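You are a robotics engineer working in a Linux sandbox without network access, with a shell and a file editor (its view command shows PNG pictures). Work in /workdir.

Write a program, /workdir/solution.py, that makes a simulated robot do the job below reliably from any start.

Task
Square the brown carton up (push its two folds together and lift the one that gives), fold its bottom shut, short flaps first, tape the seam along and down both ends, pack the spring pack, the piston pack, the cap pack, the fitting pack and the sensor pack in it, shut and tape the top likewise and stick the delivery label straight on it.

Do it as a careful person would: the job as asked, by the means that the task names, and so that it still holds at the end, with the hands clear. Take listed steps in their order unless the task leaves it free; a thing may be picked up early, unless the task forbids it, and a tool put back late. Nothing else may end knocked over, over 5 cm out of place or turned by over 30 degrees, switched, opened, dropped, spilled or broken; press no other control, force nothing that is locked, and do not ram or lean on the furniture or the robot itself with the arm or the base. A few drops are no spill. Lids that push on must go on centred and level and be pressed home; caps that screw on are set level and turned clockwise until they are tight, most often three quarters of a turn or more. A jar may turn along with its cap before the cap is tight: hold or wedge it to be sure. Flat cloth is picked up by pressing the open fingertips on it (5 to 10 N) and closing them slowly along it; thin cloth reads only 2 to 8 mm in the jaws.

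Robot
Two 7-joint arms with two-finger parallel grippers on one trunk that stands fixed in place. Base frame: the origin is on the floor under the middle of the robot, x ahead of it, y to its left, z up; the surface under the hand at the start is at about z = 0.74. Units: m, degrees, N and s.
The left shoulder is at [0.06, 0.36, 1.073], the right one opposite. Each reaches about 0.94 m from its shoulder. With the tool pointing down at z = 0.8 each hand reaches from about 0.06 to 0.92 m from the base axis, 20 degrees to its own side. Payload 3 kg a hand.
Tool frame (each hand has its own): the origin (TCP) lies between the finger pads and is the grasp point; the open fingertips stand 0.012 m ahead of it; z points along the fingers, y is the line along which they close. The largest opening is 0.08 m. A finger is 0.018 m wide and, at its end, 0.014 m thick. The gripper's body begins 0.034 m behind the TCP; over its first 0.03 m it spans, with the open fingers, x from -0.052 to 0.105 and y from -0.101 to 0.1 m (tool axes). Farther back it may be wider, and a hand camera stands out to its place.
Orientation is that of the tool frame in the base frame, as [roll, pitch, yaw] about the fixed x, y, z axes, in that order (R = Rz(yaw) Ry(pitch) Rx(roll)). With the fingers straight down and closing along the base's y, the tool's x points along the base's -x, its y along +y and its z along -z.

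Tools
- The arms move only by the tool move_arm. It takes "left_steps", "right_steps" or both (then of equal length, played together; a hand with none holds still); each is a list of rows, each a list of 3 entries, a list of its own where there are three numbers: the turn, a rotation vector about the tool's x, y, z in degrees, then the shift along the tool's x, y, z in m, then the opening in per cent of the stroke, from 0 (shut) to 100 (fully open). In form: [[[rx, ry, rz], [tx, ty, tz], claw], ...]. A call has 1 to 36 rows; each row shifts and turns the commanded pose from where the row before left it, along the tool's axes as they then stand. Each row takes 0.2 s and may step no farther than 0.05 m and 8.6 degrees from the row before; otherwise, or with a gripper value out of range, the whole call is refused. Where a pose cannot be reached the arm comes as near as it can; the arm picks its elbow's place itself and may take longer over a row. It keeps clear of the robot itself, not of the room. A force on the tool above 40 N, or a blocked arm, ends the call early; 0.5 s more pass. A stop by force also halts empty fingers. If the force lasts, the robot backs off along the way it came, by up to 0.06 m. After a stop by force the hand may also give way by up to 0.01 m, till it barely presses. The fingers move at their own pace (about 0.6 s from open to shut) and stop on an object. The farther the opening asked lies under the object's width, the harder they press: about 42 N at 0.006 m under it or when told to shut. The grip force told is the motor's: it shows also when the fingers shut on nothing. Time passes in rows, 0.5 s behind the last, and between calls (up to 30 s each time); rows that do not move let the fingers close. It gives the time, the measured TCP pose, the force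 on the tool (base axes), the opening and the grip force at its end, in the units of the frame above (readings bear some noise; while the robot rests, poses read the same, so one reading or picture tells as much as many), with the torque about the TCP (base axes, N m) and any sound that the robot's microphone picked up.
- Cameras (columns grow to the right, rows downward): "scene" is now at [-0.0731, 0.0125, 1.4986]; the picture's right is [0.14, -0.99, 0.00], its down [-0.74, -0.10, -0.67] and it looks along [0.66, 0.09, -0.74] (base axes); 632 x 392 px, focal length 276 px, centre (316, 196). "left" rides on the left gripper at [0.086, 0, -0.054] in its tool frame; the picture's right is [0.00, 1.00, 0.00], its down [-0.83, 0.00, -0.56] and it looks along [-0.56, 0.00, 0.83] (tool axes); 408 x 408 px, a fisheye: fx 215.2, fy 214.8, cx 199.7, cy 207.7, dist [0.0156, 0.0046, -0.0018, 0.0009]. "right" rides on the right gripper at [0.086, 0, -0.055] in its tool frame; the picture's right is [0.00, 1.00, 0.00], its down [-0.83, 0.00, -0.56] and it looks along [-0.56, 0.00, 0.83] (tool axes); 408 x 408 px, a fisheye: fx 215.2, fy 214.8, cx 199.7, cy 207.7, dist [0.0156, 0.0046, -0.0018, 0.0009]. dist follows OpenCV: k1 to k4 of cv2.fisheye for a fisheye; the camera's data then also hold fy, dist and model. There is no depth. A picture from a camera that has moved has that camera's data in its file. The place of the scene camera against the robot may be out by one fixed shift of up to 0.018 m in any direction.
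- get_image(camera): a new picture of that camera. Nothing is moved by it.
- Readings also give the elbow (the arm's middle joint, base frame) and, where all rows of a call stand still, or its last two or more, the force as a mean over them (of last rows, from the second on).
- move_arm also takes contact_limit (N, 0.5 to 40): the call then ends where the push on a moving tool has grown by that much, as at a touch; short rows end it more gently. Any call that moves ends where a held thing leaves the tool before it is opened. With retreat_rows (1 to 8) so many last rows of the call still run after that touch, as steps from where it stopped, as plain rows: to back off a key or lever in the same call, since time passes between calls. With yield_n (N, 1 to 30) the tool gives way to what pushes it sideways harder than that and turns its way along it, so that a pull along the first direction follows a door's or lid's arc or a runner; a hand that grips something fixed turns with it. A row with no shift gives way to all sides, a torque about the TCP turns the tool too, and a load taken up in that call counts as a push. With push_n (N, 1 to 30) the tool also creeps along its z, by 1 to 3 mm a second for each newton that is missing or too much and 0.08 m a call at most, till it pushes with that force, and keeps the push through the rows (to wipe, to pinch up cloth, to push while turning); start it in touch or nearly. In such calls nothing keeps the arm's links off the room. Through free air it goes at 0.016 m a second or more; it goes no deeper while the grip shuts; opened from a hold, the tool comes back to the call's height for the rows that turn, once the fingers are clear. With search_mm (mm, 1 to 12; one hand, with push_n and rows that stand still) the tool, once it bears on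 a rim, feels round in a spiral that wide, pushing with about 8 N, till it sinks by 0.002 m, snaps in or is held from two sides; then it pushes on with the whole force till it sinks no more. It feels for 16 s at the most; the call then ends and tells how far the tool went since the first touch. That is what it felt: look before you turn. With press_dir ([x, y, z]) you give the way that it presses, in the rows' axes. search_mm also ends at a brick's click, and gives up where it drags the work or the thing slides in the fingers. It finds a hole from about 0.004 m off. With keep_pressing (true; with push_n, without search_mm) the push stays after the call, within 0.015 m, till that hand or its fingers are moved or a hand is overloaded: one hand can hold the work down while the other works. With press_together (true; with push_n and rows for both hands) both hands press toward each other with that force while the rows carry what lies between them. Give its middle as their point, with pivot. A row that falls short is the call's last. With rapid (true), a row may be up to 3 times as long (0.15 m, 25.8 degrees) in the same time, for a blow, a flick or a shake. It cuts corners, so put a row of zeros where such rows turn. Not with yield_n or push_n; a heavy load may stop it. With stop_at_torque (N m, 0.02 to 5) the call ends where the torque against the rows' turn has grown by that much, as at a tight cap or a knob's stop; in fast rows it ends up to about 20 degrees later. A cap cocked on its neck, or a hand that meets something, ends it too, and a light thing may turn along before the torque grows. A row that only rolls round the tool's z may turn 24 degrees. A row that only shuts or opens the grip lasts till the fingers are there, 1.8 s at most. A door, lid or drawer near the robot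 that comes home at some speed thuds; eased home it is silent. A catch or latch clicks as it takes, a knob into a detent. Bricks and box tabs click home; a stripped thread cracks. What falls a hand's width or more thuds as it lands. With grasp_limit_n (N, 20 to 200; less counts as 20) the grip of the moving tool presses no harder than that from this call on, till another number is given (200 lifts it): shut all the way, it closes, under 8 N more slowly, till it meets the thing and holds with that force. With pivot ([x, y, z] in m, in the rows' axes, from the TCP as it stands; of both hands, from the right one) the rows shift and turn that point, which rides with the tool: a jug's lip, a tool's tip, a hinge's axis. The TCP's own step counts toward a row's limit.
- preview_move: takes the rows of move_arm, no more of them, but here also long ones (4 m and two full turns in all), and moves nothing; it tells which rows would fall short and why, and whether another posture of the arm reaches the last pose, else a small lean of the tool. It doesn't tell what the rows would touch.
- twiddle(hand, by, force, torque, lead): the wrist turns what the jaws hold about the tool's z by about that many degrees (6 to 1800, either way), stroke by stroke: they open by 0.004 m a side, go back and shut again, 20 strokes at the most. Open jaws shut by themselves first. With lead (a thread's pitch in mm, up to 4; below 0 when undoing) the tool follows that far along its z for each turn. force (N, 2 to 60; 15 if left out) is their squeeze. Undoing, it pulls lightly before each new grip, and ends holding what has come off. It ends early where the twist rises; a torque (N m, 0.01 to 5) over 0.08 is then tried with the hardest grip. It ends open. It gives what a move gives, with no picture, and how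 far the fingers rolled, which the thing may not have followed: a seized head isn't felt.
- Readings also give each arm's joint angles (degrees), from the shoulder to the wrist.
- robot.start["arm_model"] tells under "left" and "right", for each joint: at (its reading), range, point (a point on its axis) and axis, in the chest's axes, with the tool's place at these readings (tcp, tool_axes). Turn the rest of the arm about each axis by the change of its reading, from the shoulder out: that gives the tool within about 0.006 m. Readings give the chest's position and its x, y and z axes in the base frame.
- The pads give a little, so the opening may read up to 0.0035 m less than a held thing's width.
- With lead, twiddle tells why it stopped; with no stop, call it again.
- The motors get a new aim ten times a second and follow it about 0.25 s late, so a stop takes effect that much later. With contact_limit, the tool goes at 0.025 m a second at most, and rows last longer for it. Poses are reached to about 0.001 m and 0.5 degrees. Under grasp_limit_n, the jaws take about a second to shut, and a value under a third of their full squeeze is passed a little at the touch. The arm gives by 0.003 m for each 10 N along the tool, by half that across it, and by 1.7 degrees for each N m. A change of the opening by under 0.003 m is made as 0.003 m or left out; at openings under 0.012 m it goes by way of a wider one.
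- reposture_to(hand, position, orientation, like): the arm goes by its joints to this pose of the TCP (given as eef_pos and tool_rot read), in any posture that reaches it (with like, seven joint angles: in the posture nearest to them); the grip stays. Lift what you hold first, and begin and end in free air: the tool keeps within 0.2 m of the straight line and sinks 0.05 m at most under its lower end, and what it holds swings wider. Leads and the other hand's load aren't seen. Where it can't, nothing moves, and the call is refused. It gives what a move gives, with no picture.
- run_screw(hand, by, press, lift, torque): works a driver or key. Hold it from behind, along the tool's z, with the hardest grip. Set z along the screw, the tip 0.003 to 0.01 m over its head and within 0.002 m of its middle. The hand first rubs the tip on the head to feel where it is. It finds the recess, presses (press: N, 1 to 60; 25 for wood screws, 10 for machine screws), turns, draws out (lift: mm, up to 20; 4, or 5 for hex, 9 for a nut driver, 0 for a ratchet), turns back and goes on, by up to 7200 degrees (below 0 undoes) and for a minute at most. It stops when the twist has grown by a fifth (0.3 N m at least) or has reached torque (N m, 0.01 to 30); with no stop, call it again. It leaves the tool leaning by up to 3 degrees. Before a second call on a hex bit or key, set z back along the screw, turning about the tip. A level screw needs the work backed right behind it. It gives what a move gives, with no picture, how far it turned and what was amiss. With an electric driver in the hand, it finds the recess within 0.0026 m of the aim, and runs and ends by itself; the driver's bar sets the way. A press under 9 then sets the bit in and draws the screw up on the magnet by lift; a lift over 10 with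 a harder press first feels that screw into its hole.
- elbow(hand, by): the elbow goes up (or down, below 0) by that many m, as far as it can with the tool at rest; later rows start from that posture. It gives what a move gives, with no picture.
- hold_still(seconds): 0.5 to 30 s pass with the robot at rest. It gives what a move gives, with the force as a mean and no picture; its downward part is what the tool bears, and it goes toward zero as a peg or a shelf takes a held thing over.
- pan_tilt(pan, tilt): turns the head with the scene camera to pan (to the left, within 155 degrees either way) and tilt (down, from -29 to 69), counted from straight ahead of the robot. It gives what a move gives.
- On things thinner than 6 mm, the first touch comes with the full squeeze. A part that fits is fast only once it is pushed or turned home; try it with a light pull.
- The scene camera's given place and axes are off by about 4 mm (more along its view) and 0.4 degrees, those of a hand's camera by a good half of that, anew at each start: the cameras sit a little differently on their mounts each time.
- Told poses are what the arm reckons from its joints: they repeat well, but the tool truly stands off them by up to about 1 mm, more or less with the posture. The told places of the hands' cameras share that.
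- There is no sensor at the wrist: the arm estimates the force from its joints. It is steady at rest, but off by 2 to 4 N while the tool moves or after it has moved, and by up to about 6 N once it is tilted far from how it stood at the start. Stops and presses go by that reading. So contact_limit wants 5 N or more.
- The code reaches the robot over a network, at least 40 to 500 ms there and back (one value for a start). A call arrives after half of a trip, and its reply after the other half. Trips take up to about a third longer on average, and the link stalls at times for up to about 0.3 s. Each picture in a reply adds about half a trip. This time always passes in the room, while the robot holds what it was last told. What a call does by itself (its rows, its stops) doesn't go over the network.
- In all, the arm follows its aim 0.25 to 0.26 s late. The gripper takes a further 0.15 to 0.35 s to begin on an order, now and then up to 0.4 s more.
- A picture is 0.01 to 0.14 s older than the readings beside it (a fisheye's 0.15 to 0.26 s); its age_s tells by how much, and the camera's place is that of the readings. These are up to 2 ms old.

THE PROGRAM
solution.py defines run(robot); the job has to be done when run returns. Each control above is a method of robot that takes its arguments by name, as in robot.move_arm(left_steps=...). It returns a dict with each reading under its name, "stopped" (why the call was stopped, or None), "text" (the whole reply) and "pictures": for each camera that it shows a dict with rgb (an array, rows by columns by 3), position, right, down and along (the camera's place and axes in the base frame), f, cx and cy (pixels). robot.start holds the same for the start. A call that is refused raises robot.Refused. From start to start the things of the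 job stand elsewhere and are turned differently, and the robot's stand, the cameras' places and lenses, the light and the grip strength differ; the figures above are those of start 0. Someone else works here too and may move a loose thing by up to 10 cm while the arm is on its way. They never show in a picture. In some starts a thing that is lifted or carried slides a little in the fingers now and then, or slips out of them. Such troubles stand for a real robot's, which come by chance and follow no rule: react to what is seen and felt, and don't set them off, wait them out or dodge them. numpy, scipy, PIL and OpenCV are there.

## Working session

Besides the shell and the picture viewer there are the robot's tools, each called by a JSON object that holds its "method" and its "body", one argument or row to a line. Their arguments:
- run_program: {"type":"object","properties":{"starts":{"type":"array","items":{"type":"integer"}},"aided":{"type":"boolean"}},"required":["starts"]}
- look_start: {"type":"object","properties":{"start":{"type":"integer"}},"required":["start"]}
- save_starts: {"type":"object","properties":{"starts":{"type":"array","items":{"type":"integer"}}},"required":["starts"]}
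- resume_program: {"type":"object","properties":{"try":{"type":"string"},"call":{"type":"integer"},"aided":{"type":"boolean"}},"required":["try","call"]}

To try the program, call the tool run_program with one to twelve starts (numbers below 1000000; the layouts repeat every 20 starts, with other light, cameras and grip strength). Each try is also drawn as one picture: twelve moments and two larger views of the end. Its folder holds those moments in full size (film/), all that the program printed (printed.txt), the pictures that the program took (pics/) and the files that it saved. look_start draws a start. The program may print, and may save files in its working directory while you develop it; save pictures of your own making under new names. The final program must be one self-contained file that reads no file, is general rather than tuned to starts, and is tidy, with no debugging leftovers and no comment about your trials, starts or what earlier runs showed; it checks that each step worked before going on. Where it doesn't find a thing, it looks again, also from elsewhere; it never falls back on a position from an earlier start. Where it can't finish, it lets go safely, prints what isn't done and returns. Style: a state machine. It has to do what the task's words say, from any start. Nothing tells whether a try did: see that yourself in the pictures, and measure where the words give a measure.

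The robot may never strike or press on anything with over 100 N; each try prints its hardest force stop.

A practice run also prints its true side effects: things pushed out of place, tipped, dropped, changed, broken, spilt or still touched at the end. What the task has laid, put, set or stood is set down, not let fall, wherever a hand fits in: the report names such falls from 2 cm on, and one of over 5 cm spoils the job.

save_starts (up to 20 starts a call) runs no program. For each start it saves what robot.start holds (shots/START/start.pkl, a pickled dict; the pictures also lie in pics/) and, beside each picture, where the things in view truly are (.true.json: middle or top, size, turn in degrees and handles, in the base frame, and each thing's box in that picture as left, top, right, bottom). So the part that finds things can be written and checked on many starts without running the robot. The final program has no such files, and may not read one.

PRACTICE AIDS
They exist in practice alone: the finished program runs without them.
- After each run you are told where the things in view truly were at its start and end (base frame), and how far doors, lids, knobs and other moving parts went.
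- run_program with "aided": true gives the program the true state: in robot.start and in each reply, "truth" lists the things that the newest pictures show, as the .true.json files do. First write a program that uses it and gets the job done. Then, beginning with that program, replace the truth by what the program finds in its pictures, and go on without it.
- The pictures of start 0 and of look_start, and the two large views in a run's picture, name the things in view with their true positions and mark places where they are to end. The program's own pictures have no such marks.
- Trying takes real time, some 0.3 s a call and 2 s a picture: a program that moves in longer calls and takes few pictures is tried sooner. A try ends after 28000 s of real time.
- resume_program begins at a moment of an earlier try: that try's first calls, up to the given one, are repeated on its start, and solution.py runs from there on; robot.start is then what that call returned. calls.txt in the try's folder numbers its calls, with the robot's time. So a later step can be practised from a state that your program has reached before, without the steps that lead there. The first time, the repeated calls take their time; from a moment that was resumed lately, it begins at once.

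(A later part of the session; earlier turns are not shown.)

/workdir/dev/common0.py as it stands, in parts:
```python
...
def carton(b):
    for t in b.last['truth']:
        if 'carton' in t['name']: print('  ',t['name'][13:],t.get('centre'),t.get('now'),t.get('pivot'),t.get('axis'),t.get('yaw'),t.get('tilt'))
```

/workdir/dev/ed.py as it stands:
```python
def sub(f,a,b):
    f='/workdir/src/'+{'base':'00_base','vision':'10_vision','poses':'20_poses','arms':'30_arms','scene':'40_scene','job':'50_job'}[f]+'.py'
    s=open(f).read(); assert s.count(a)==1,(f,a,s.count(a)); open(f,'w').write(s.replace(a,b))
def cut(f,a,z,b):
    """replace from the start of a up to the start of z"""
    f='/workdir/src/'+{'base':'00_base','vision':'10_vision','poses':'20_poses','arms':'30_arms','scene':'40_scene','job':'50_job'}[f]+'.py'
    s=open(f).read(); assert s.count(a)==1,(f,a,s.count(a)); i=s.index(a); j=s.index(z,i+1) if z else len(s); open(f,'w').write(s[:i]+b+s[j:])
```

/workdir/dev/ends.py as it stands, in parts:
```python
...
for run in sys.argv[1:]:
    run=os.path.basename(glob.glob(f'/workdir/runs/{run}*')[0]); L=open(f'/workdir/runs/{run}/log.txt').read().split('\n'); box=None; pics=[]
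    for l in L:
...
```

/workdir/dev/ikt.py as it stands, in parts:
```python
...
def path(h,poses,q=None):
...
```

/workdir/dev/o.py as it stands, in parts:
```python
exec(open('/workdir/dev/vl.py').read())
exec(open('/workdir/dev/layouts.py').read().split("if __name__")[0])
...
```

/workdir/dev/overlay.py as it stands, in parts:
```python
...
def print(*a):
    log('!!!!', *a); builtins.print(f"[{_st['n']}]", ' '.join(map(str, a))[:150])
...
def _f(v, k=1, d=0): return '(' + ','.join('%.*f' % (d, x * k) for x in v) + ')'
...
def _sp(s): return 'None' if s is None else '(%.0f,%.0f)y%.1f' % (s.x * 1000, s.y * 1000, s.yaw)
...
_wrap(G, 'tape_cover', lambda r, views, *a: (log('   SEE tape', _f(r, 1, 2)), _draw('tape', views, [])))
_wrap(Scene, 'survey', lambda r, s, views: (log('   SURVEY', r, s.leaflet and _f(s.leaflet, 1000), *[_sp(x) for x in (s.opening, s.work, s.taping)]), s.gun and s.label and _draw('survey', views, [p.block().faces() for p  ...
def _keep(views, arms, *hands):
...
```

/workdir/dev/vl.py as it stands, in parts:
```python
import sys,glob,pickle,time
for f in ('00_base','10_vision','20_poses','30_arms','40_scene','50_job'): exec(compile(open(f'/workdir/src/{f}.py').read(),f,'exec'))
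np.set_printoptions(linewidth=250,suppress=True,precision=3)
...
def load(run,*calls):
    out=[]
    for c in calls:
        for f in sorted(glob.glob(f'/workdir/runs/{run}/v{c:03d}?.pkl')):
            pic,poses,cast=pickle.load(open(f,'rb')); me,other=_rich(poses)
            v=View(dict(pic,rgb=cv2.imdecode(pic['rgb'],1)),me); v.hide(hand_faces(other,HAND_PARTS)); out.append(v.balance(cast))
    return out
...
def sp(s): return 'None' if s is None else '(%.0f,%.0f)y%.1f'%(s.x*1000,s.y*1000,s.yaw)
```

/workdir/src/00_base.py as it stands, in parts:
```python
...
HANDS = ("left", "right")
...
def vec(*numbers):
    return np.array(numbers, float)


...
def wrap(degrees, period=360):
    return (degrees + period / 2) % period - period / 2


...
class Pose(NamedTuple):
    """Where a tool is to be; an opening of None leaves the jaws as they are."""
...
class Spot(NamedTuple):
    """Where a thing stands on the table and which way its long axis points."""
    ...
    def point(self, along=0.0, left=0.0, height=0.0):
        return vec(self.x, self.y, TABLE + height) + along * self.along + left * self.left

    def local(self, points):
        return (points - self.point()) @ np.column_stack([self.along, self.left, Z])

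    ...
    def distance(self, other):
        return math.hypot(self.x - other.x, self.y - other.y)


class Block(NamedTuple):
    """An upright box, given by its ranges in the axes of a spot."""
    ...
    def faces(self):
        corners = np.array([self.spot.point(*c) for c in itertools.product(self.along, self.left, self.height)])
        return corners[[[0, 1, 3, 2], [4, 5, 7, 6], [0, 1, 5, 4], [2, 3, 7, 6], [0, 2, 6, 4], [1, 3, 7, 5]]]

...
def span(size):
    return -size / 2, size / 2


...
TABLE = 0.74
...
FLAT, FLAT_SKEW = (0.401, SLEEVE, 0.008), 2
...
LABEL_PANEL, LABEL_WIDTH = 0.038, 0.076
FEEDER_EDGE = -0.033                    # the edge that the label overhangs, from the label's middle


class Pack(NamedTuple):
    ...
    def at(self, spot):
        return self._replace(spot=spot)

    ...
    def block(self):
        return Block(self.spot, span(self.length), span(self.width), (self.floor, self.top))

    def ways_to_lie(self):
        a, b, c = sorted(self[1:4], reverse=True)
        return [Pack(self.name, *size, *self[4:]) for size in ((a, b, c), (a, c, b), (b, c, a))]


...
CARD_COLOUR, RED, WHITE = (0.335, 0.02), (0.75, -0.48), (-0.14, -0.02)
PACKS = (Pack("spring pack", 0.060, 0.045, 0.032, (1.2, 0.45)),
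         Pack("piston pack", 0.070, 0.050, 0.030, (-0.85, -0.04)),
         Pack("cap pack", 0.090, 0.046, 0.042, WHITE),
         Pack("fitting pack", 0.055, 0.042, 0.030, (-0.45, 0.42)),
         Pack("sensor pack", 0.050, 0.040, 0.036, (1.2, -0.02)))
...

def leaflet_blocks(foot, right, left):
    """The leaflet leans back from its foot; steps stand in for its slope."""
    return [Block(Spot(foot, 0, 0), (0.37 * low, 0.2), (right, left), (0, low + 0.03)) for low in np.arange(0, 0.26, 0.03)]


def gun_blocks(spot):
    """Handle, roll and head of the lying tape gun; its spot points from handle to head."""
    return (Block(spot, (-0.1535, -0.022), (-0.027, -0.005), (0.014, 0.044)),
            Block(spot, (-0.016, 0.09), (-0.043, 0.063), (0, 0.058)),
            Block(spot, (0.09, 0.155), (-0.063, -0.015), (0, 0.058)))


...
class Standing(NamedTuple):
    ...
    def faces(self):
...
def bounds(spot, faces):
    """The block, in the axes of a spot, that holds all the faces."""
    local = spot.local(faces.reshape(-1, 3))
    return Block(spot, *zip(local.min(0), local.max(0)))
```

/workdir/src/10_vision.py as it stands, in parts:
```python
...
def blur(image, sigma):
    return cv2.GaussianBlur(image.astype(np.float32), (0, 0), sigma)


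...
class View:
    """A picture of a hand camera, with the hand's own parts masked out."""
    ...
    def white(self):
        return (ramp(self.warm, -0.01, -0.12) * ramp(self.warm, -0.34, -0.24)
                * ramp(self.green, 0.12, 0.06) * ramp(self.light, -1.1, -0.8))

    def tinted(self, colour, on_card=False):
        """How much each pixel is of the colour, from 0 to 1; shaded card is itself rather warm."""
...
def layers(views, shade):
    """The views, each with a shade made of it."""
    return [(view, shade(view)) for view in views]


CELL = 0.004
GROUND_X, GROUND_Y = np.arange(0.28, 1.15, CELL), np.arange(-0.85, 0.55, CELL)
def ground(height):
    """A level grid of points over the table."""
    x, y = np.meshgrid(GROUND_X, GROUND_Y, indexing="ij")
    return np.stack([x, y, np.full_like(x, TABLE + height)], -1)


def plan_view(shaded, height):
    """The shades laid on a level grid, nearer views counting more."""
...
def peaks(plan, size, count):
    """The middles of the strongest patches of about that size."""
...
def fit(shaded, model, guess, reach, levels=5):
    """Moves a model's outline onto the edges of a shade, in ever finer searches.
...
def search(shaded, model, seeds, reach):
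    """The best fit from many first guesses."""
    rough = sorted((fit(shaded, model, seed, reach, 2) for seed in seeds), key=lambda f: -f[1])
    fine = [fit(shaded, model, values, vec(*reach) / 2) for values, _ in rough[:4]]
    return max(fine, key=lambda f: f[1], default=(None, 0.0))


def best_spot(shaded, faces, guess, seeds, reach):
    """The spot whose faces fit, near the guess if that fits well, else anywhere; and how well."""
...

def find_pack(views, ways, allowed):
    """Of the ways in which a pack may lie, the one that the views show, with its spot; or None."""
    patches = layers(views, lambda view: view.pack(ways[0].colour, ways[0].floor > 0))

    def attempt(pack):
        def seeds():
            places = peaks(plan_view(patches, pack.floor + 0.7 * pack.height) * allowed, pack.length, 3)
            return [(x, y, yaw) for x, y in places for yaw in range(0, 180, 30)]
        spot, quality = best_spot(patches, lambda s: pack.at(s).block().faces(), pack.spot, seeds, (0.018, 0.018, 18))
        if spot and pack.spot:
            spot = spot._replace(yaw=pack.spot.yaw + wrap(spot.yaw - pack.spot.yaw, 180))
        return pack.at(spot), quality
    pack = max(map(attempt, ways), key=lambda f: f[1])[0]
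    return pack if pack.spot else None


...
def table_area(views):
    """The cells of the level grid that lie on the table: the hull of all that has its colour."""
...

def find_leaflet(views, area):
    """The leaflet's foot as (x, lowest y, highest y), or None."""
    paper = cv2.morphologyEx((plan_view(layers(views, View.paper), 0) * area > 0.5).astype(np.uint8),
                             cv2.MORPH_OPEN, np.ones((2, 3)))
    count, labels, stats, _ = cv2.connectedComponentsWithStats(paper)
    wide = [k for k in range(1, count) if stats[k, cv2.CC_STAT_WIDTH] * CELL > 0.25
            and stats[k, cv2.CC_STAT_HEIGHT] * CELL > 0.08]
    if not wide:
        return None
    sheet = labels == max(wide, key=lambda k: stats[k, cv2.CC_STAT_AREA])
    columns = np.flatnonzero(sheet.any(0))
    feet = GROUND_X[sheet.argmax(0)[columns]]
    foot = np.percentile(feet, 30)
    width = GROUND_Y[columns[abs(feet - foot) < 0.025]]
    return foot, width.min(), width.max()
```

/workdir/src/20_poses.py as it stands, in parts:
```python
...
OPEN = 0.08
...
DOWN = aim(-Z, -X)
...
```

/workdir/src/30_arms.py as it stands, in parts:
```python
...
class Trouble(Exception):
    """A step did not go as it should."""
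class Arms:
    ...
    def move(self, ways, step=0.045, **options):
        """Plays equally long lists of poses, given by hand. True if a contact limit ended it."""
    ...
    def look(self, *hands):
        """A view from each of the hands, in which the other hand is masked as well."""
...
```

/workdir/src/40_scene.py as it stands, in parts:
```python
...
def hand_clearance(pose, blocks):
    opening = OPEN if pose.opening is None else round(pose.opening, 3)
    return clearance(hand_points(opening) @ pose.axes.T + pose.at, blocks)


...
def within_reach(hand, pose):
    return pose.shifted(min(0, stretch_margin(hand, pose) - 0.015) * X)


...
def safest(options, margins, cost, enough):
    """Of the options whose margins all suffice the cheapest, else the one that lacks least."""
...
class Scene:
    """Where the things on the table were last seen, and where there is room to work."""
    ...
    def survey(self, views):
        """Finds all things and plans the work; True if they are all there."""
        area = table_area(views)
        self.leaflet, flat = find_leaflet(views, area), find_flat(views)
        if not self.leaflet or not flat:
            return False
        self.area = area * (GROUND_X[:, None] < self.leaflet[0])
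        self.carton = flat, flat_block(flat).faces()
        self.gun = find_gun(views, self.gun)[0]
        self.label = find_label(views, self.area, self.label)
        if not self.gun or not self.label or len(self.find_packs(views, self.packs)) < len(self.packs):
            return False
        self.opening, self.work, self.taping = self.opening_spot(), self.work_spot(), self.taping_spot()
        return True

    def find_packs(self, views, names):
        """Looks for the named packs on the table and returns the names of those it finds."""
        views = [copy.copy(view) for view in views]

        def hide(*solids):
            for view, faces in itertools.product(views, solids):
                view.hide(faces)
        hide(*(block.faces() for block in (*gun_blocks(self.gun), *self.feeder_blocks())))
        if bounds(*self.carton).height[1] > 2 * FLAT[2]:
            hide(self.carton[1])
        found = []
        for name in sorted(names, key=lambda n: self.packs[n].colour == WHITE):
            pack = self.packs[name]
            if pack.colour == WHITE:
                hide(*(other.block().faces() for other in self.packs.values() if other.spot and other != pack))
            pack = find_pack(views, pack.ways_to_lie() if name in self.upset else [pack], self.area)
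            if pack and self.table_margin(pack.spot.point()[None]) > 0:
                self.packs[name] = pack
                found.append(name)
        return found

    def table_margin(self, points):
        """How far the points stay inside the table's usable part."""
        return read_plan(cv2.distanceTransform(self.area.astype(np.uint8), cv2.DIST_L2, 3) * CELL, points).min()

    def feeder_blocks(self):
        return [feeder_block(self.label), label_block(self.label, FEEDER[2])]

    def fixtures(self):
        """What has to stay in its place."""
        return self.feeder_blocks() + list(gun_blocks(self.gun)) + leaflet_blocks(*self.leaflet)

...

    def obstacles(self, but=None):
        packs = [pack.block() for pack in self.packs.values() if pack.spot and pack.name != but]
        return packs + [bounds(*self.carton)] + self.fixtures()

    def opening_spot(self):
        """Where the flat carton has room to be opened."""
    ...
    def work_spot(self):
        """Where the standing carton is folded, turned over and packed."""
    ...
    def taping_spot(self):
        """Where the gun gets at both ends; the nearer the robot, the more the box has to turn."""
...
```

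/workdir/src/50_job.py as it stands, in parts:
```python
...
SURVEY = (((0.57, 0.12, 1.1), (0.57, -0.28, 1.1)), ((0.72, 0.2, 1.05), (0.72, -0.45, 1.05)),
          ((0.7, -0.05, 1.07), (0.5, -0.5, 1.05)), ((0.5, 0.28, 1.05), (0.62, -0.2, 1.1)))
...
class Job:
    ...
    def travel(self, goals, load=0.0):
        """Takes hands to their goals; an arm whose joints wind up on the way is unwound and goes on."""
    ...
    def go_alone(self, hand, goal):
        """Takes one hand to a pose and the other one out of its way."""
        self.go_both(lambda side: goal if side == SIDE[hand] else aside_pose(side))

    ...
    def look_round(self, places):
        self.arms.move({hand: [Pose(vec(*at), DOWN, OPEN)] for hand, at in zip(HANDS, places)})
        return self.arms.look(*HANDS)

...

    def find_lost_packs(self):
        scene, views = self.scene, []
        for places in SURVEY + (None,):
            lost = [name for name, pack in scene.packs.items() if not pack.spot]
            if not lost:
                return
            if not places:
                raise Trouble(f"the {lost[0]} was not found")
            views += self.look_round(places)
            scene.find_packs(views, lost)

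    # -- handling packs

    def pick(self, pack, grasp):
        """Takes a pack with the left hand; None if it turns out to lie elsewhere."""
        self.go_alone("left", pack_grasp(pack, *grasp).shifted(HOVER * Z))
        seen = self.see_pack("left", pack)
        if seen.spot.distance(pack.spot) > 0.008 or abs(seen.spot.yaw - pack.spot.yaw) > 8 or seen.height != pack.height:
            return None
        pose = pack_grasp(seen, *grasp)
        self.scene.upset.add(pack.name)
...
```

View /tmp/m.jpg

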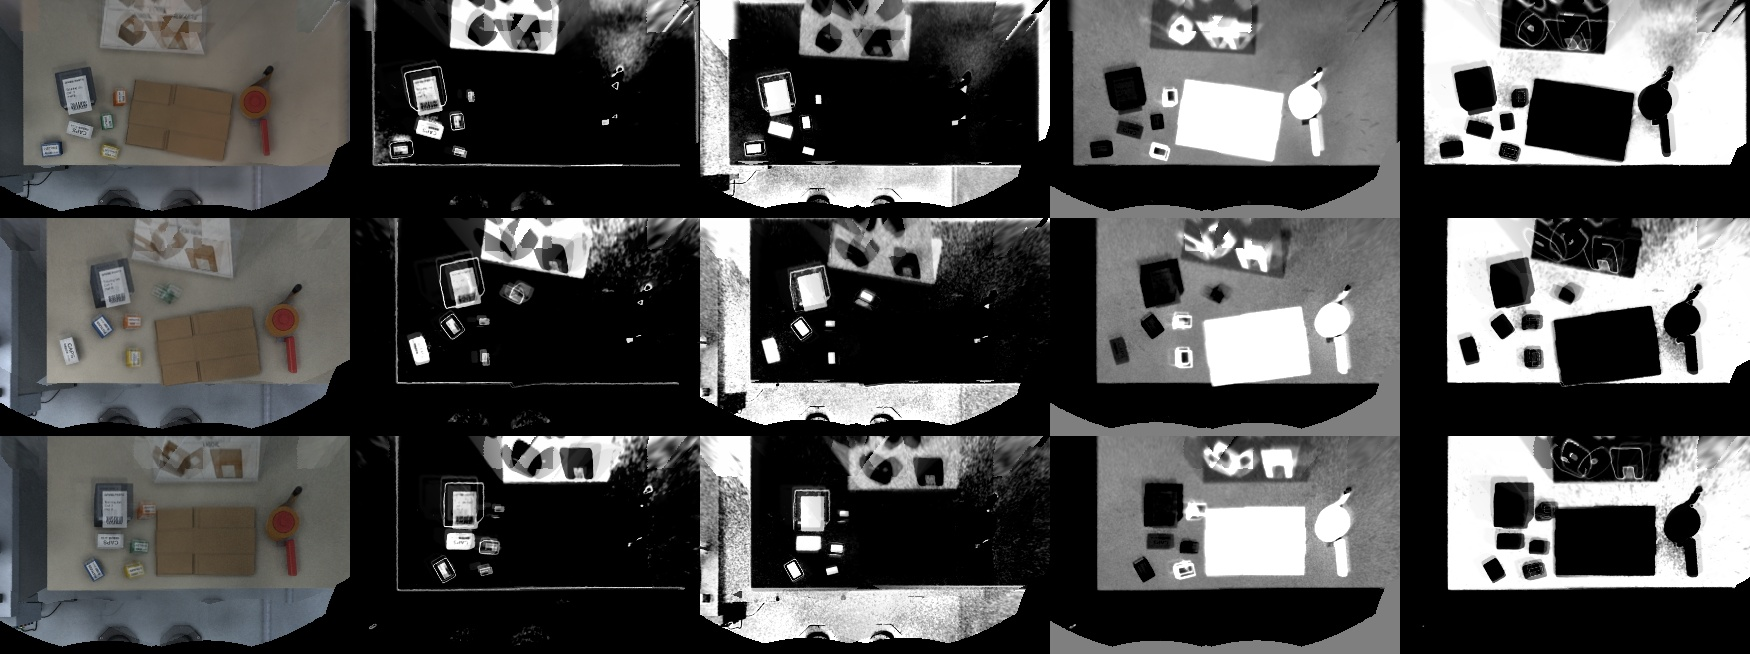

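```bash
cd /workdir; cat > /tmp/e4.py <<'EOF'
import sys; sys.path.insert(0,'dev')
from ed import *
cut('base','def leaflet_blocks(','def gun_blocks','''def leaflet_blocks(foot):
    """The leaflet leans back from the middle of its foot; steps stand in for its slope."""
    return [Block(foot, (0.37 * low, 0.2), span(LEAFLET_WIDTH), (0, low + 0.03)) for low in np.arange(0, 0.26, 0.03)]


''')
sub('base','''FEEDER_EDGE = -0.033                    # the edge that the label overhangs, from the label's middle
''','''FEEDER_EDGE = -0.033                    # the edge that the label overhangs, from the label's middle
LEAFLET_WIDTH = 0.43
''')
cut('vision','def find_leaflet(views, area):',None,'''def find_leaflet(views, area):
    """The spot of the leaflet's foot, pointing away from the robot; or None."""
    paper = cv2.morphologyEx((plan_view(layers(views, View.paper), 0) * area > 0.5).astype(np.uint8),
                             cv2.MORPH_OPEN, np.ones((2, 3)))
    count, labels, stats, _ = cv2.connectedComponentsWithStats(paper)
    wide = [k for k in range(1, count) if stats[k, cv2.CC_STAT_WIDTH] * CELL > 0.25
            and stats[k, cv2.CC_STAT_HEIGHT] * CELL > 0.08]
    if not wide:
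        return None
    sheet = labels == max(wide, key=lambda k: stats[k, cv2.CC_STAT_AREA])
    columns = np.flatnonzero(sheet.any(0))
    feet = np.column_stack([GROUND_X[sheet.argmax(0)[columns]], GROUND_Y[columns], np.zeros(len(columns))])

    def on_line(spot):
        return feet[abs(spot.local(feet)[:, 0]) < 0.006]
    line = max((Spot(x, y, yaw) for x, y, _ in feet[::3] for yaw in range(-25, 26)), key=lambda s: len(on_line(s)))
    return Spot(*on_line(line)[:, :2].mean(0), line.yaw)

''')
sub('scene','self.area = area * (GROUND_X[:, None] < self.leaflet[0])','self.area = area * (self.leaflet.local(ground(0))[..., 0] < 0)')
import re
for f in ('40_scene',):
    s=open(f'src/{f}.py').read(); s=s.replace('leaflet_blocks(*self.leaflet)','leaflet_blocks(self.leaflet)'); open(f'src/{f}.py','w').write(s)
sub('scene','''        hide(*(block.faces() for block in (*gun_blocks(self.gun), *self.feeder_blocks())))
''','''        hide(*(block.faces() for block in self.fixtures()))
''')
s=open('dev/overlay.py').read(); s=s.replace("s.leaflet and _f(s.leaflet, 1000)","_sp(s.leaflet)"); open('dev/overlay.py','w').write(s)
EOF
python3 /tmp/e4.py; grep -n "leaflet" src/*.py | cut -c1-150
cat > dev/sv.py <<'EOF'
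# survey data set with truth
exec(open('/workdir/dev/vl.py').read())
import re,os
def dataset():
    out=[]
    for d in sorted(glob.glob('/workdir/runs/0[67]*')):
        run=os.path.basename(d)
        if not os.path.exists(d+'/snap000.pkl') or not os.path.exists(d+'/f008_survey.jpg'): continue
        log=open(d+'/log.txt').read(); log=log[:log.index('SURVEY')]
        T={}
        for p in PACKS:
            m=re.search(p.name.split()[0]+r'=\((-?\d+),(-?\d+),\d+\)y(-?\d+)',log)
            if m: T[p.name]=Spot(int(m[1])/1000,int(m[2])/1000,float(m[3]))
        calls=sorted({int(f[-8:-5]) for f in glob.glob(d+'/v0*.pkl')})[:2]
        if len(T)==5: out.append((run,calls,T))
    return out
EOF
cat > /tmp/t8.py <<'EOF'
exec(open('dev/sv.py').read())
ims=[]
for run,calls,T in dataset():
    views=load(run,*calls); area=table_area(views); l=find_leaflet(views,area); print(run,sp(l),end='; ')
    im=np.dstack([plan_view(layers(views,lambda v:v.picture['rgb'][...,k]*1.4),0) for k in range(3)]).clip(0,255).astype(np.uint8).copy()
    for a,b in [(l.point(0,-.215),l.point(0,.215))]:
        cv2.line(im,*[(int(round((p[1]-GROUND_Y[0])/CELL)),int(round((p[0]-GROUND_X[0])/CELL))) for p in (a,b)],(255,0,0))
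    ims.append(im[::-1,::-1][:120,50:300])
ims+=[ims[0]*0]*(-len(ims)%6)
cv2.imwrite('/tmp/m.jpg',np.vstack([np.hstack(ims[i:i+6]) for i in range(0,len(ims),6)])[...,::-1])
EOF
python3 /tmp/t8.py
```

```text
src/00_base.py:244:def leaflet_blocks(foot):
src/00_base.py:245:    """The leaflet leans back from the middle of its foot; steps stand in for its slope."""
src/10_vision.py:383:def find_leaflet(views, area):
src/10_vision.py:384:    """The spot of the leaflet's foot, pointing away from the robot; or None."""
src/40_scene.py:121:        self.area = self.leaflet = self.label = None
src/40_scene.py:131:        self.leaflet, flat = find_leaflet(views, area), find_flat(views)
src/40_scene.py:132:        if not self.leaflet or not flat:
src/40_scene.py:134:        self.area = area * (self.leaflet.local(ground(0))[..., 0] < 0)
src/40_scene.py:173:        return self.feeder_blocks() + list(gun_blocks(self.gun)) + leaflet_blocks(self.leaflet)
src/40_scene.py:224:            yield hand_clearance(far, leaflet_blocks(self.leaflet)) + 0.005
src/40_scene.py:310:        yield hand_clearance(pose, [wall, bounds(*self.carton)] + leaflet_blocks(self.leaflet))
068_start21 (971,-268)y1.0; 068_start24 (913,-55)y7.0; 068_start27 (754,-227)y0.0; 068_start31 (888,-345)y4.0; 069_start21 (971,-268)y0.0; 069_start24 (914,-58)y7.0; 069_start27 (755,-225)y0.0; 069_start31 (888,-346)y4.0; 072_start43 (968,-228)y1.0; 072_start45 (846,-240)y0.0; 072_start46 (920,-320)y-1.0; 072_start52 (770,-141)y-2.0; 074_start40 (818,-172)y1.0; 074_start42 (844,-276)y3.0; 074_start48 (937,-179)y7.0; 074_start49 (901,-242)y-8.0; 074_start54 (814,-241)y0.0; 074_start65 (845,-238)y2.0; 074_start66 (920,-322)y-1.0; 074_start72 (769,-143)y-2.0; 075_start44 (908,-32)y7.0; 075_start50 (836,-138)y4.0; 075_start51 (892,-354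)y4.0; 075_start53 (890,-112)y3.0; 075_start55 (926,-222)y0.0; 075_start56 (951,-181)y-10.0; 075_start57 (904,-150)y4.0; 075_start58 (951,-64)y-3.0; 075_start59 (899,-272)y-3.0; 075_start61 (972,-276)y1.0; 075_start63 (969,-221)y0.0; 075_start68 (939,-176)y8.0; 
```

View /tmp/m.jpg

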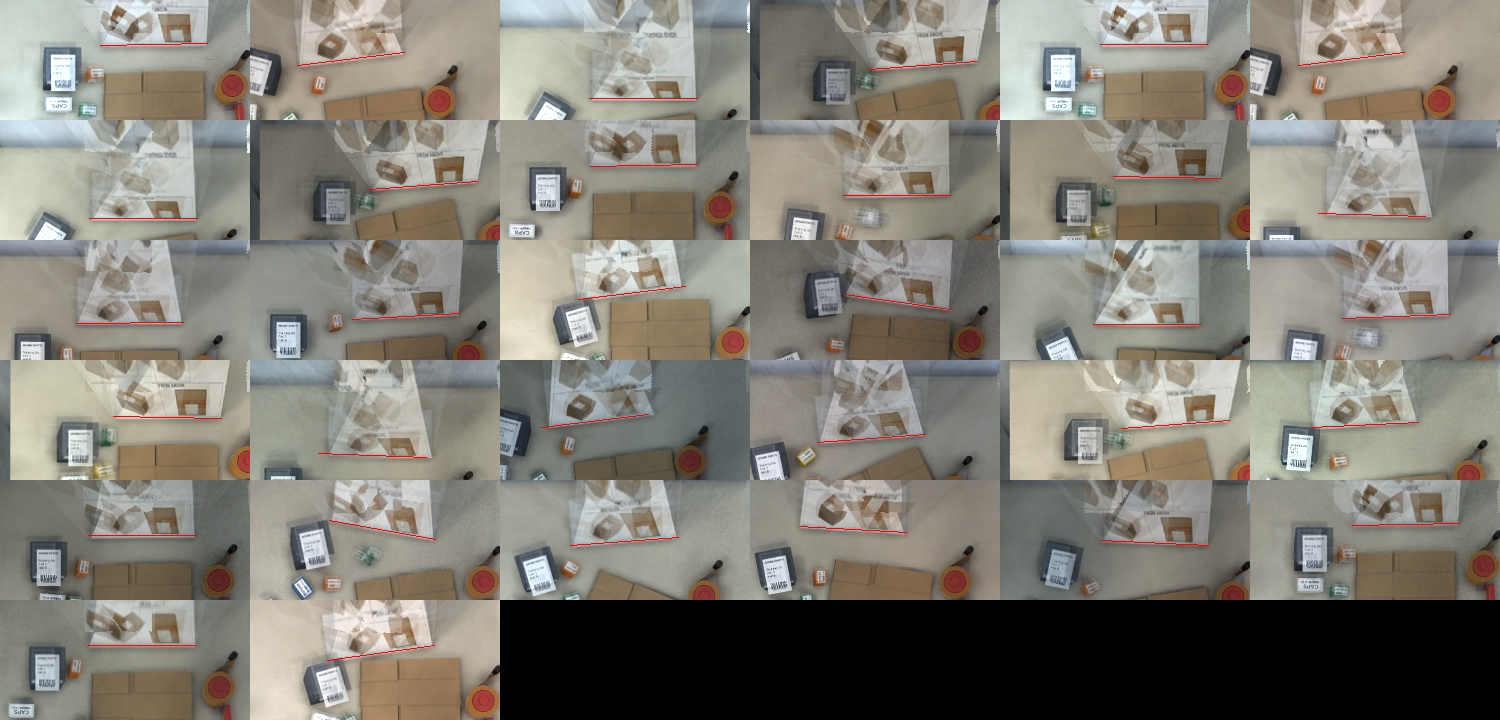

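```bash
cd /workdir; python3 - <<'EOF'
import sys; sys.path.insert(0,'dev')
from ed import *
sub('scene','''        self.area = area * (self.leaflet.local(ground(0))[..., 0] < 0)
''','''        along, left, _ = np.moveaxis(self.leaflet.local(ground(0)), -1, 0)
        self.area = area * ((along < 0) | (abs(left) > 0.7 * LEAFLET_WIDTH))
''')
EOF
cat > /tmp/t9.py <<'EOF'
exec(open('dev/sv.py').read())
old=View.pack
def hulls(core,tint):
    filled = np.zeros_like(core)
    outlines, _ = cv2.findContours(cv2.morphologyEx(core, cv2.MORPH_CLOSE, np.ones((7, 7))), cv2.RETR_EXTERNAL, cv2.CHAIN_APPROX_SIMPLE)
    for outline in outlines: cv2.fillConvexPoly(filled, cv2.convexHull(outline), 1)
    return np.maximum(blur(filled, 0.8), tint * cv2.dilate(filled, np.ones((7, 7))))
def grow(n,low,white):
    def pack(self,colour,on_card):
        if colour == WHITE: return self.white()
        tint = self.tinted(colour, on_card)
        core = ((tint > 0.55) & self.free).astype(np.uint8)
        if not on_card:
            room=((tint>low)|(white&(self.white()>.5)))&self.free
            if low<.3 and colour[0]>0: room&=~cv2.dilate(cv2.erode(((self.warm>.22)&(self.warm<.5)).astype(np.uint8),np.ones((5,5))),np.ones((7,7))).astype(bool)
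            for _ in range(n): core=core|(cv2.dilate(core,np.ones((3,3)))&room)
        return hulls(core,tint)
    return pack
V={'old':old,'w8':grow(8,.55,True),'t20':grow(20,.2,False),'t20w':grow(8,.2,True),'t35':grow(20,.35,False)}
res={k:[] for k in V}
for run,calls,T in dataset()[int(sys.argv[1])::2]:
    views=load(run,*calls)
    for p in PACKS:
        if p.colour==WHITE: continue
        for k,f in V.items():
            patches=layers(views,lambda v:f(v,p.colour,False))
            val,q=fit(patches,lambda *a:p.at(Spot(*a)).block().faces(),T[p.name],(.009,.009,9))
            res[k].append((q,1000*Spot(*val).distance(T[p.name]),abs(val[2]-T[p.name].yaw)))
for k,r in res.items():
    r=np.array(r); print(k,'q',np.sort(r[:,0])[:6],np.median(r[:,0]).round(2),'err',np.sort(r[:,1])[-4:],'yaw',np.sort(r[:,2])[-5:])
EOF
(OMP_NUM_THREADS=1 python3 /tmp/t9.py 0 > /tmp/a.txt & OMP_NUM_THREADS=1 python3 /tmp/t9.py 1 > /tmp/b.txt; wait); cat /tmp/a.txt /tmp/b.txt
```

```text
old q [0.626 0.641 0.641 0.653 0.663 0.675] 0.89 err [4.062 4.347 4.889 5.309] yaw [1.403 2.19  2.692 2.996 3.523]
w8 q [0.622 0.641 0.651 0.653 0.663 0.675] 0.85 err [4.889 4.949 5.238 5.309] yaw [2.203 2.236 2.836 2.996 4.615]
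t20 q [0.552 0.602 0.776 0.828 0.844 0.866] 0.97 err [4.159 4.466 4.515 5.3  ] yaw [1.385 1.392 1.55  1.941 2.151]
t20w q [0.622 0.64  0.686 0.724 0.729 0.741] 0.93 err [4.86  5.062 5.238 5.3  ] yaw [2.203 2.203 2.236 2.836 5.12 ]
t35 q [0.727 0.762 0.778 0.778 0.778 0.779] 0.95 err [4.176 4.635 4.759 5.501] yaw [1.385 1.754 1.833 2.332 2.969]
old q [0.566 0.577 0.602 0.639 0.66  0.667] 0.83 err [6.051 6.257 6.403 7.491] yaw [2.221 2.499 2.745 2.949 3.081]
w8 q [0.577 0.602 0.639 0.639 0.645 0.66 ] 0.84 err [6.257 6.707 6.78  7.491] yaw [2.039 2.221 2.745 2.949 3.586]
t20 q [0.599 0.7   0.788 0.793 0.805 0.816] 0.97 err [5.851 6.1   6.528 7.54 ] yaw [1.495 1.945 2.149 2.267 2.325]
t20w q [0.607 0.632 0.645 0.718 0.751 0.766] 0.92 err [6.418 6.449 6.723 7.54 ] yaw [2.    2.267 2.306 2.996 3.586]
t35 q [0.608 0.639 0.73  0.792 0.794 0.8  ] 0.93 err [5.941 6.372 6.522 7.614] yaw [2.016 2.304 2.514 2.536 2.904]
```

```bash
cd /workdir; cat > /tmp/e5.py <<'EOF'
import sys; sys.path.insert(0,'dev')
from ed import *
sub('vision','''        core = ((tint > 0.55) & self.free).astype(np.uint8)
        filled''','''        core = ((tint > 0.55) & self.free).astype(np.uint8)
        faint = (tint > (0.36 if colour[0] > 0 else 0.2)) & self.free     # as the thin rim round a far pack's label is
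        for _ in range(0 if on_card else 15):
            core = cv2.dilate(core, np.ones((3, 3))) & faint
        filled''')
cut('vision','def find_pack(views, ways, allowed):','        spot, quality = best_spot(patches','''def pack_places(patches, pack, allowed):
    """The likeliest places of a pack, by its colour alone."""
    return list(peaks(plan_view(patches, pack.floor + 0.7 * pack.height) * allowed, pack.length, 3))


def find_pack(views, ways, allowed):
    """Of the ways in which a pack may lie, the one that the views show, with its spot; or None."""
    patches = layers(views, lambda view: view.pack(ways[0].colour, ways[0].floor > 0))

    def attempt(pack):
        def seeds():
            return [(x, y, yaw) for x, y in pack_places(patches, pack, allowed) for yaw in range(0, 180, 30)]
''')
cut('scene','        if not self.gun or not self.label or len(','    def table_margin','''        if not self.gun or not self.label:
            return False
        self.opening, self.work, self.taping = self.opening_spot(), self.work_spot(), self.taping_spot()
        self.find_packs(views, self.packs)
        return True

    def masked(self, views, pack):
        """The views without all that might be taken for the pack."""
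        solids = [block.faces() for block in self.fixtures()]
        if bounds(*self.carton).height[1] > 2 * FLAT[2]:
            solids.append(self.carton[1])
        if pack.colour == WHITE:
            solids += [other.block().faces() for other in self.packs.values() if other.spot and other.name != pack.name]
        views = [copy.copy(view) for view in views]
        for view in views:
            view.hide(np.vstack(solids))
        return views

    def pack_area(self):
        return cv2.erode(self.area, np.ones((5, 5)))

    def find_packs(self, views, names):
        """Looks for the named packs on the table and returns the names of those it finds."""
        found = []
        for name in sorted(names, key=lambda n: self.packs[n].colour == WHITE):
            pack = self.packs[name]
            pack = find_pack(self.masked(views, pack), pack.ways_to_lie() if name in self.upset else [pack], self.pack_area())
            if pack and self.table_margin(pack.spot.point()[None]) > 0:
                self.packs[name] = pack
                found.append(name)
        return found

    def close_looks(self, views, pack):
        """Poses from which the left hand has a close look at the places where the pack may be."""
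        patches = layers(self.masked(views, pack), lambda view: view.pack(pack.colour, False))
        for x, y in pack_places(patches, pack, self.pack_area()):
            poses = [within_reach("left", Pose(vec(x, y, TABLE + height), DOWN, OPEN)) for height in (0.16, 0.2, 0.25, 0.32)]
            yield safest(poses, lambda pose: [hand_clearance(pose, self.obstacles())], lambda pose: pose.at[2], 0.03)[0]

''')
cut('job','    def find_lost_packs(self):','    # -- handling packs','''    def find_lost_packs(self):
        """Looks round for the packs whose places are not known, and closely at what might be them."""
        scene, views = self.scene, []

        def lost():
            return [name for name, pack in scene.packs.items() if not pack.spot]
        for places in SURVEY:
            if not lost():
                return
            views += self.look_round(places)
            scene.find_packs(views, lost())
            for name in lost() * (len(views) > 2):
                for pose in scene.close_looks(views, scene.packs[name]):
                    self.go_alone("left", pose)
                    if scene.find_packs(self.arms.look("left"), [name]):
                        break
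        if lost():
            raise Trouble(f"the {lost()[0]} was not found")

''')
sub('job','''        self.arms.move({hand: [Pose(vec(*at), DOWN, OPEN)] for hand, at in zip(HANDS, places)})
''','''        self.travel({hand: Pose(vec(*at), DOWN, OPEN) for hand, at in zip(HANDS, places)})
''')
sub('scene','''    def obstacles(self, but=None):
''','''    def obstacles(self, but=None):
        if not self.work:
            return []
''')
EOF
python3 /tmp/e5.py
cat > /tmp/t10.py <<'EOF'
exec(open('dev/sv.py').read())
for run,calls,T in dataset()[int(sys.argv[1])::2]:
    views=load(run,*calls); s=Scene(); t=time.time(); ok=s.survey(views)
    out=[]
    for p in s.packs.values():
        if not p.spot: out.append(p.name[:3]+' MISSING '+str([np.round(q.at,2) for q in s.close_looks(views,p)]))
        else:
            e=1000*p.spot.distance(T[p.name]); y=abs(wrap(p.spot.yaw-T[p.name].yaw,180))
            if e>6 or y>3: out.append('%s %.0fmm %.0fdeg'%(p.name[:3],e,y))
    print(run,ok,sp(s.opening),sp(s.work),sp(s.taping),out,'%.0fs'%(time.time()-t),flush=True)
EOF
(OMP_NUM_THREADS=1 python3 /tmp/t10.py 0 > /tmp/a.txt 2>&1 & OMP_NUM_THREADS=1 python3 /tmp/t10.py 1 > /tmp/b.txt 2>&1; wait); cat /tmp/a.txt /tmp/b.txt | sort
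```

```text
068_start21 True (630,-260)y0.0 (640,-120)y0.0 (640,-200)y17.0 [] 12s
068_start24 True (590,-115)y0.0 (590,-180)y0.0 (600,-200)y21.0 [] 13s
068_start27 True (560,-175)y8.0 (550,-200)y0.0 (540,-200)y27.0 [] 15s
068_start31 True (590,-295)y0.0 (580,-180)y0.0 (600,-200)y21.0 [] 12s
069_start21 True (630,-265)y0.0 (640,-120)y0.0 (640,-200)y17.0 [] 13s
069_start24 True (590,-115)y0.0 (590,-180)y0.0 (600,-200)y21.0 [] 13s
069_start27 True (560,-175)y8.0 (550,-200)y0.0 (540,-200)y27.0 [] 10s
069_start31 True (590,-295)y0.0 (580,-180)y0.0 (600,-200)y21.0 [] 13s
072_start43 True (630,-220)y0.0 (640,-120)y0.0 (640,-200)y17.0 [] 9s
072_start45 True (560,-255)y-8.0 (560,-220)y0.0 (600,-200)y21.0 [] 18s
072_start46 True (590,-315)y0.0 (600,-170)y0.0 (600,-200)y21.0 [] 9s
072_start52 True (560,-130)y8.0 (580,-180)y0.0 (570,-230)y24.0 ['pis 7mm 1deg', 'cap 8mm 0deg', 'sen 7mm 0deg'] 15s
074_start40 True (560,-130)y0.0 (580,-180)y0.0 (600,-200)y21.0 [] 10s
074_start42 True (590,-210)y0.0 (580,-180)y0.0 (600,-200)y21.0 ['sen 6mm 3deg'] 12s
074_start48 True (590,-265)y0.0 (590,-180)y0.0 (600,-200)y21.0 ['cap MISSING [array([ 0.38, -0.74,  0.9 ]), array([ 0.41, -0.69,  0.9 ]), array([ 0.44, -0.65,  0.9 ])]'] 8s
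074_start49 True (590,-215)y0.0 (590,-180)y0.0 (600,-200)y21.0 [] 12s
074_start54 True (560,-225)y8.0 (550,-230)y0.0 (600,-200)y21.0 [] 11s
074_start65 True (560,-250)y-8.0 (560,-220)y0.0 (600,-200)y21.0 [] 18s
074_start66 True (590,-315)y0.0 (590,-180)y0.0 (600,-200)y21.0 [] 9s
074_start72 True (560,-135)y8.0 (580,-180)y0.0 (560,-220)y25.0 [] 15s
075_start44 True (590,-120)y0.0 (590,-180)y0.0 (600,-200)y21.0 [] 8s
075_start50 True (560,-150)y-8.0 (580,-180)y0.0 (600,-200)y21.0 [] 12s
075_start51 True (590,-295)y0.0 (580,-180)y0.0 (600,-200)y21.0 ['cap MISSING [array([0.83, 0.19, 0.9 ]), array([0.83, 0.23, 0.9 ]), array([0.82, 0.14, 0.9 ])]'] 8s
075_start53 True (590,-210)y0.0 (580,-180)y0.0 (600,-200)y21.0 [] 11s
075_start55 True (590,-215)y0.0 (590,-180)y0.0 (600,-200)y21.0 [] 8s
075_start56 True (590,-265)y0.0 (590,-180)y0.0 (600,-200)y21.0 [] 12s
075_start57 True (590,-160)y0.0 (580,-180)y0.0 (600,-200)y21.0 ['cap MISSING [array([0.84, 0.31, 0.9 ]), array([0.84, 0.39, 0.9 ]), array([0.84, 0.26, 0.9 ])]'] 8s
075_start58 True (590,-170)y0.0 (590,-180)y0.0 (600,-200)y21.0 [] 11s
075_start59 True (580,-260)y0.0 (580,-180)y0.0 (600,-200)y21.0 [] 9s
075_start61 True (630,-265)y0.0 (640,-120)y0.0 (640,-200)y17.0 ['sen 4mm 5deg'] 12s
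075_start63 True (630,-215)y0.0 (640,-120)y0.0 (640,-200)y17.0 ['sen 5mm 90deg'] 10s
075_start68 True (590,-265)y0.0 (590,-180)y0.0 (600,-200)y21.0 ['cap MISSING [array([ 0.4 , -0.72,  0.9 ]), array([ 0.43, -0.67,  0.9 ]), array([ 0.36, -0.77,  0.9 ])]'] 12s
```

```bash
cd /workdir; cat > /tmp/t7.py <<'EOF'
exec(open('dev/vl.py').read())
rows=[]
for run in ('074_start48','075_start51','075_start57'):
    calls=sorted({int(f[-8:-5]) for f in glob.glob(f'runs/{run}/v0*.pkl')})[:2]
    views=load(run,*calls); area=table_area(views); s=Scene(); s.survey(views); m=s.masked(views,s.packs['cap pack'])
    g=lambda a:np.repeat((np.clip(a,0,1)*255).astype(np.uint8)[...,None],3,2)
    rgb=np.dstack([plan_view(layers(views,lambda v:v.picture['rgb'][...,k]),0) for k in range(3)]).astype(np.uint8)
    rows.append(np.hstack([i[::-1,::-1] for i in (rgb,g(plan_view(layers(views,View.table),0)*.7+.3*area),g(.7*plan_view(layers(m,View.white),0.03)+.3*s.pack_area()))]))
cv2.imwrite('/tmp/m.jpg',np.vstack(rows)[...,::-1])
EOF
python3 /tmp/t7.py
```

```text
(no output)
```

View /tmp/m.jpg

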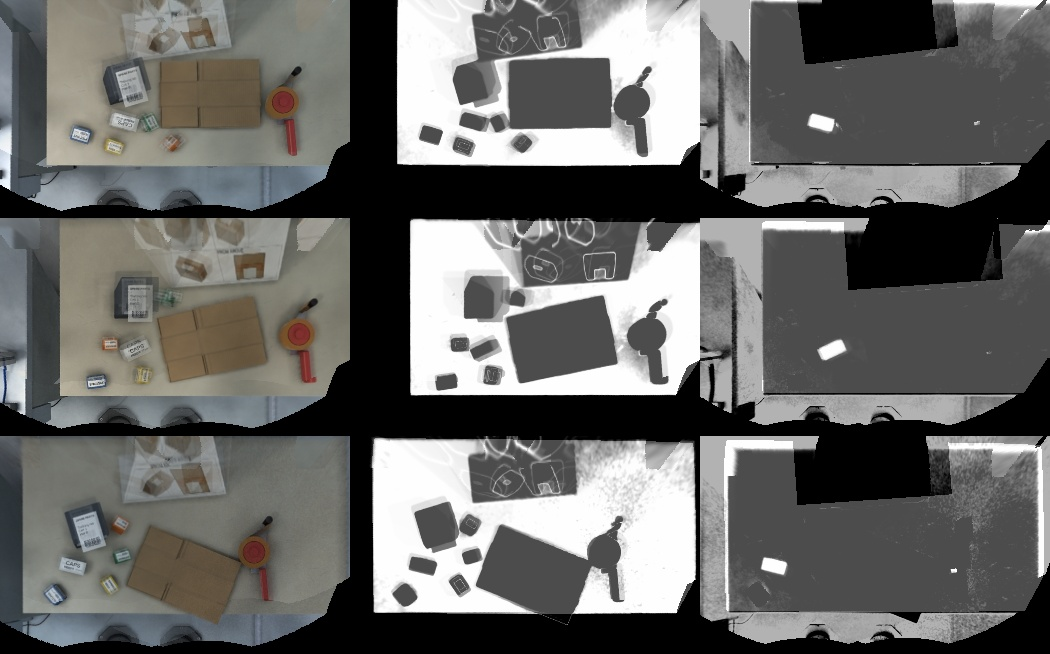

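```bash
cd /workdir; python3 - <<'EOF'
import sys; sys.path.insert(0,'dev')
from ed import *
sub('vision','''    """The likeliest places of a pack, by its colour alone."""
    return list(peaks(plan_view(patches, pack.floor + 0.7 * pack.height) * allowed, pack.length, 3))
''','''    """The likeliest places of a pack: where a patch of its colour stands out."""
    plan = plan_view(patches, pack.floor + 0.7 * pack.height)
    return list(peaks((plan - blur(plan, pack.length / CELL)) * allowed, pack.length, 3))
''')
sub('scene','''        return cv2.erode(self.area, np.ones((5, 5)))
''','''        return cv2.erode(self.area, np.ones((5, 5))) * (np.hypot(GROUND_X[:, None], GROUND_Y) < 1.0)
''')
EOF
(OMP_NUM_THREADS=1 python3 /tmp/t10.py 0 > /tmp/a.txt 2>&1 & OMP_NUM_THREADS=1 python3 /tmp/t10.py 1 > /tmp/b.txt 2>&1; wait); cat /tmp/a.txt /tmp/b.txt | sort | grep -v '\[\]'; ./lg 075_start68 196 264 | cut -c1-230
```

```text
072_start52 True (560,-130)y8.0 (580,-180)y0.0 (570,-230)y24.0 ['pis 7mm 1deg', 'cap 8mm 0deg', 'sen 7mm 0deg'] 11s
074_start42 True (590,-210)y0.0 (580,-180)y0.0 (600,-200)y21.0 ['sen 6mm 3deg'] 11s
075_start61 True (630,-265)y0.0 (640,-120)y0.0 (640,-200)y17.0 ['sen 4mm 5deg'] 9s
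075_start63 True (630,-215)y0.0 (640,-120)y0.0 (640,-200)y17.0 ['sen 5mm 90deg'] 14s
# /workdir/runs/075_start68
 SEE carton (592,-184)y0.2 (85.6,-42.9,-42.1,4.7,47.0) q0.74
==== crease (call 196, real 740 s)
197 358s go_both>travel:1837 L(501,261,1100) R(471,-185,1030)
198 359s press:1838 R(471,-186,1025)
199 361s press:1838 R(472,-185,1011) miss8/0 STOP row 1 (right hand): touch
200 362s press:1838 R(470,-185,1011)F(-1,-1,5) miss3/0 C=(587,-264,872)y1t90 C_left_wall=85
201 367s :1841 R(544,-185,932) C=(578,-264,872)y-1t90 C_left_B=90 C_left_wall=88 C_back_wall=92 C_right_wall=88
202 369s :1844 R(525,-185,1022) C_left_B=44
==== inspect (call 202, real 760 s)
203 372s go_both>travel:1820 L(505,-81,1140) R(504,-288,1140)
 SEE carton (586,-181)y-0.6 (85.0,-43.0,-42.7,45.4,46.6) q0.81
==== shut (call 206, real 767 s)
207 379s go_both>travel:1855 L(543,14,945) R(587,-165,1024) o0.0/25N
208 380s :1856 L(542,-36,945)F(0,1,-4) R(587,-166,974) o0.0/25N
209 383s :1857 R(587,-165,917)F(1,1,6) miss3/0 o0.0/25N C_back_wall=94 C_right_B=84 C_left_B=84 C_right_wall=86 C_left_wall=86
210 384s bear_down:1858 R(588,-165,917)F(1,2,10) miss5/1 o0.0/25N
211 389s :1859 L(542,-133,959)F(0,2,7) miss5/0 C=(581,-272,871)y-1t90 C_back_B=54 C_back_wall=90 C_left_B=87 C_right_B=88 C_right_wall=90 C_left_wall=90
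212 390s :1860 R(586,-232,976) o0.0/25N
213 391s :1862 L(542,-140,945)F(0,2,6) miss5/0 C_back_B=79 C_left_B=89
214 394s :1866 R(630,-326,946) C_front_B=-51
215 398s :1867 R(631,-226,944)F(1,-5,7) miss5/0 C=(583,-267,871)y0t90 C_back_B=82 C_front_B=83 C_right_B=89 C_back_T=3
216 401s hold_still wait:1868
217 403s :1869 L(542,-92,984) R(631,-270,985) C_front_B=41 C_back_B=43 C_right_B=87 C_left_B=87
218 408s go_both>travel:1870 L(500,-76,1140)F(0,3,-3) R(498,-284,1141)
 SEE carton (581,-187)y0.1 (88.7,44.4,42.9,86.0,84.0) q0.93
==== tape (call 221, real 822 s)
222 reposture_to swing_out>reposture:1991 REFUSED it found no way there; nothing moved
223 410s elbow swing_out>reposture:1991 R(498,-284,1141) {'right hand out of reach, approached as far as the arm can': 'row 1'}
224 414s go_both>travel:1991 L(580,-83,926) R(582,-291,926)
225 416s slide_box:1991 L(562,-102,925) R(638,-298,925) C=(630,-276,871)y20t90 
226 420s go_both>travel:1991 L(481,-132,1141) miss3/1 R(557,-328,1140)
 SEE carton (601,-199)y19.4 (89.5,43.6,43.2,86.0,79.7) q0.93
230 424s go>travel:1993 R(659,-597,936)
 SEE gun (693,-578)y4.9 1
233 428s reposture_to swing_out>reposture:1996 R(660,-597,936)
234 431s go>travel:1997 L(531,-223,1015)
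235 434s :1998 L(532,-225,938)F(-1,2,12) miss6/0 C_left_B=90 C_front_B=90 C_back_B=90 C_right_B=90
236 436s go>travel:1999 R(658,-597,807)
237 438s take_gun>take_handle:1999 R(658,-597,767)
238 440s grip>jaws:1999 R(658,-597,768) o21.8/32N
239 441s take_gun:1999 R(657,-597,792)F(-0,1,-6) o21.8/32N red_tape_gun=(693,-576,794)y5
240 444s skim:2000 R(665,-499,902) miss130/60 o0.0/25N q(-60,41,46,102,3,59,6) STOP row 10 (right hand): the held thing left the tool C_front_B=86 C_back_B=86 red_tape_gun=(657,-538,786)y-27t90
!!!! Trouble in state tape: row 10 (right hand): the held thing left the tool
242 445s release:1545 L(522,-228,967) miss4/0 R(665,-515,926) o0.0/25N C=(621,-279,871)y20t90 C_left_B=88 C_front_B=62 C_back_B=63 C_right_B=88
243 448s go>travel:1545 L(500,261,1096) miss4/0 C_front_B=51 C_back_B=51
244 451s go>travel:1545 R(500,-499,1100)
245 452s go>travel:1545 L(500,261,1096) miss4/0
==== restore_gun (call 245, real 896 s)
246 454s go>travel:1958 R(659,-597,936)
 SEE gun (664,-525)y-24.3 1
249 458s go>travel:1958 R(619,-504,1020)
 SEE gun None 1
252 465s go>travel:1958 R(630,-626,1097)
 SEE gun (664,-527)y-25.5 1
255 475s go>travel:1958 R(618,-506,1020)
 SEE gun None 1
258 487s go>travel:1958 R(780,-566,1066)
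 SEE gun None 1
261 502s go>travel:1958 R(688,-347,1106)
 SEE gun None 1
!!!! Trouble in state restore_gun: the tape gun was not found
```

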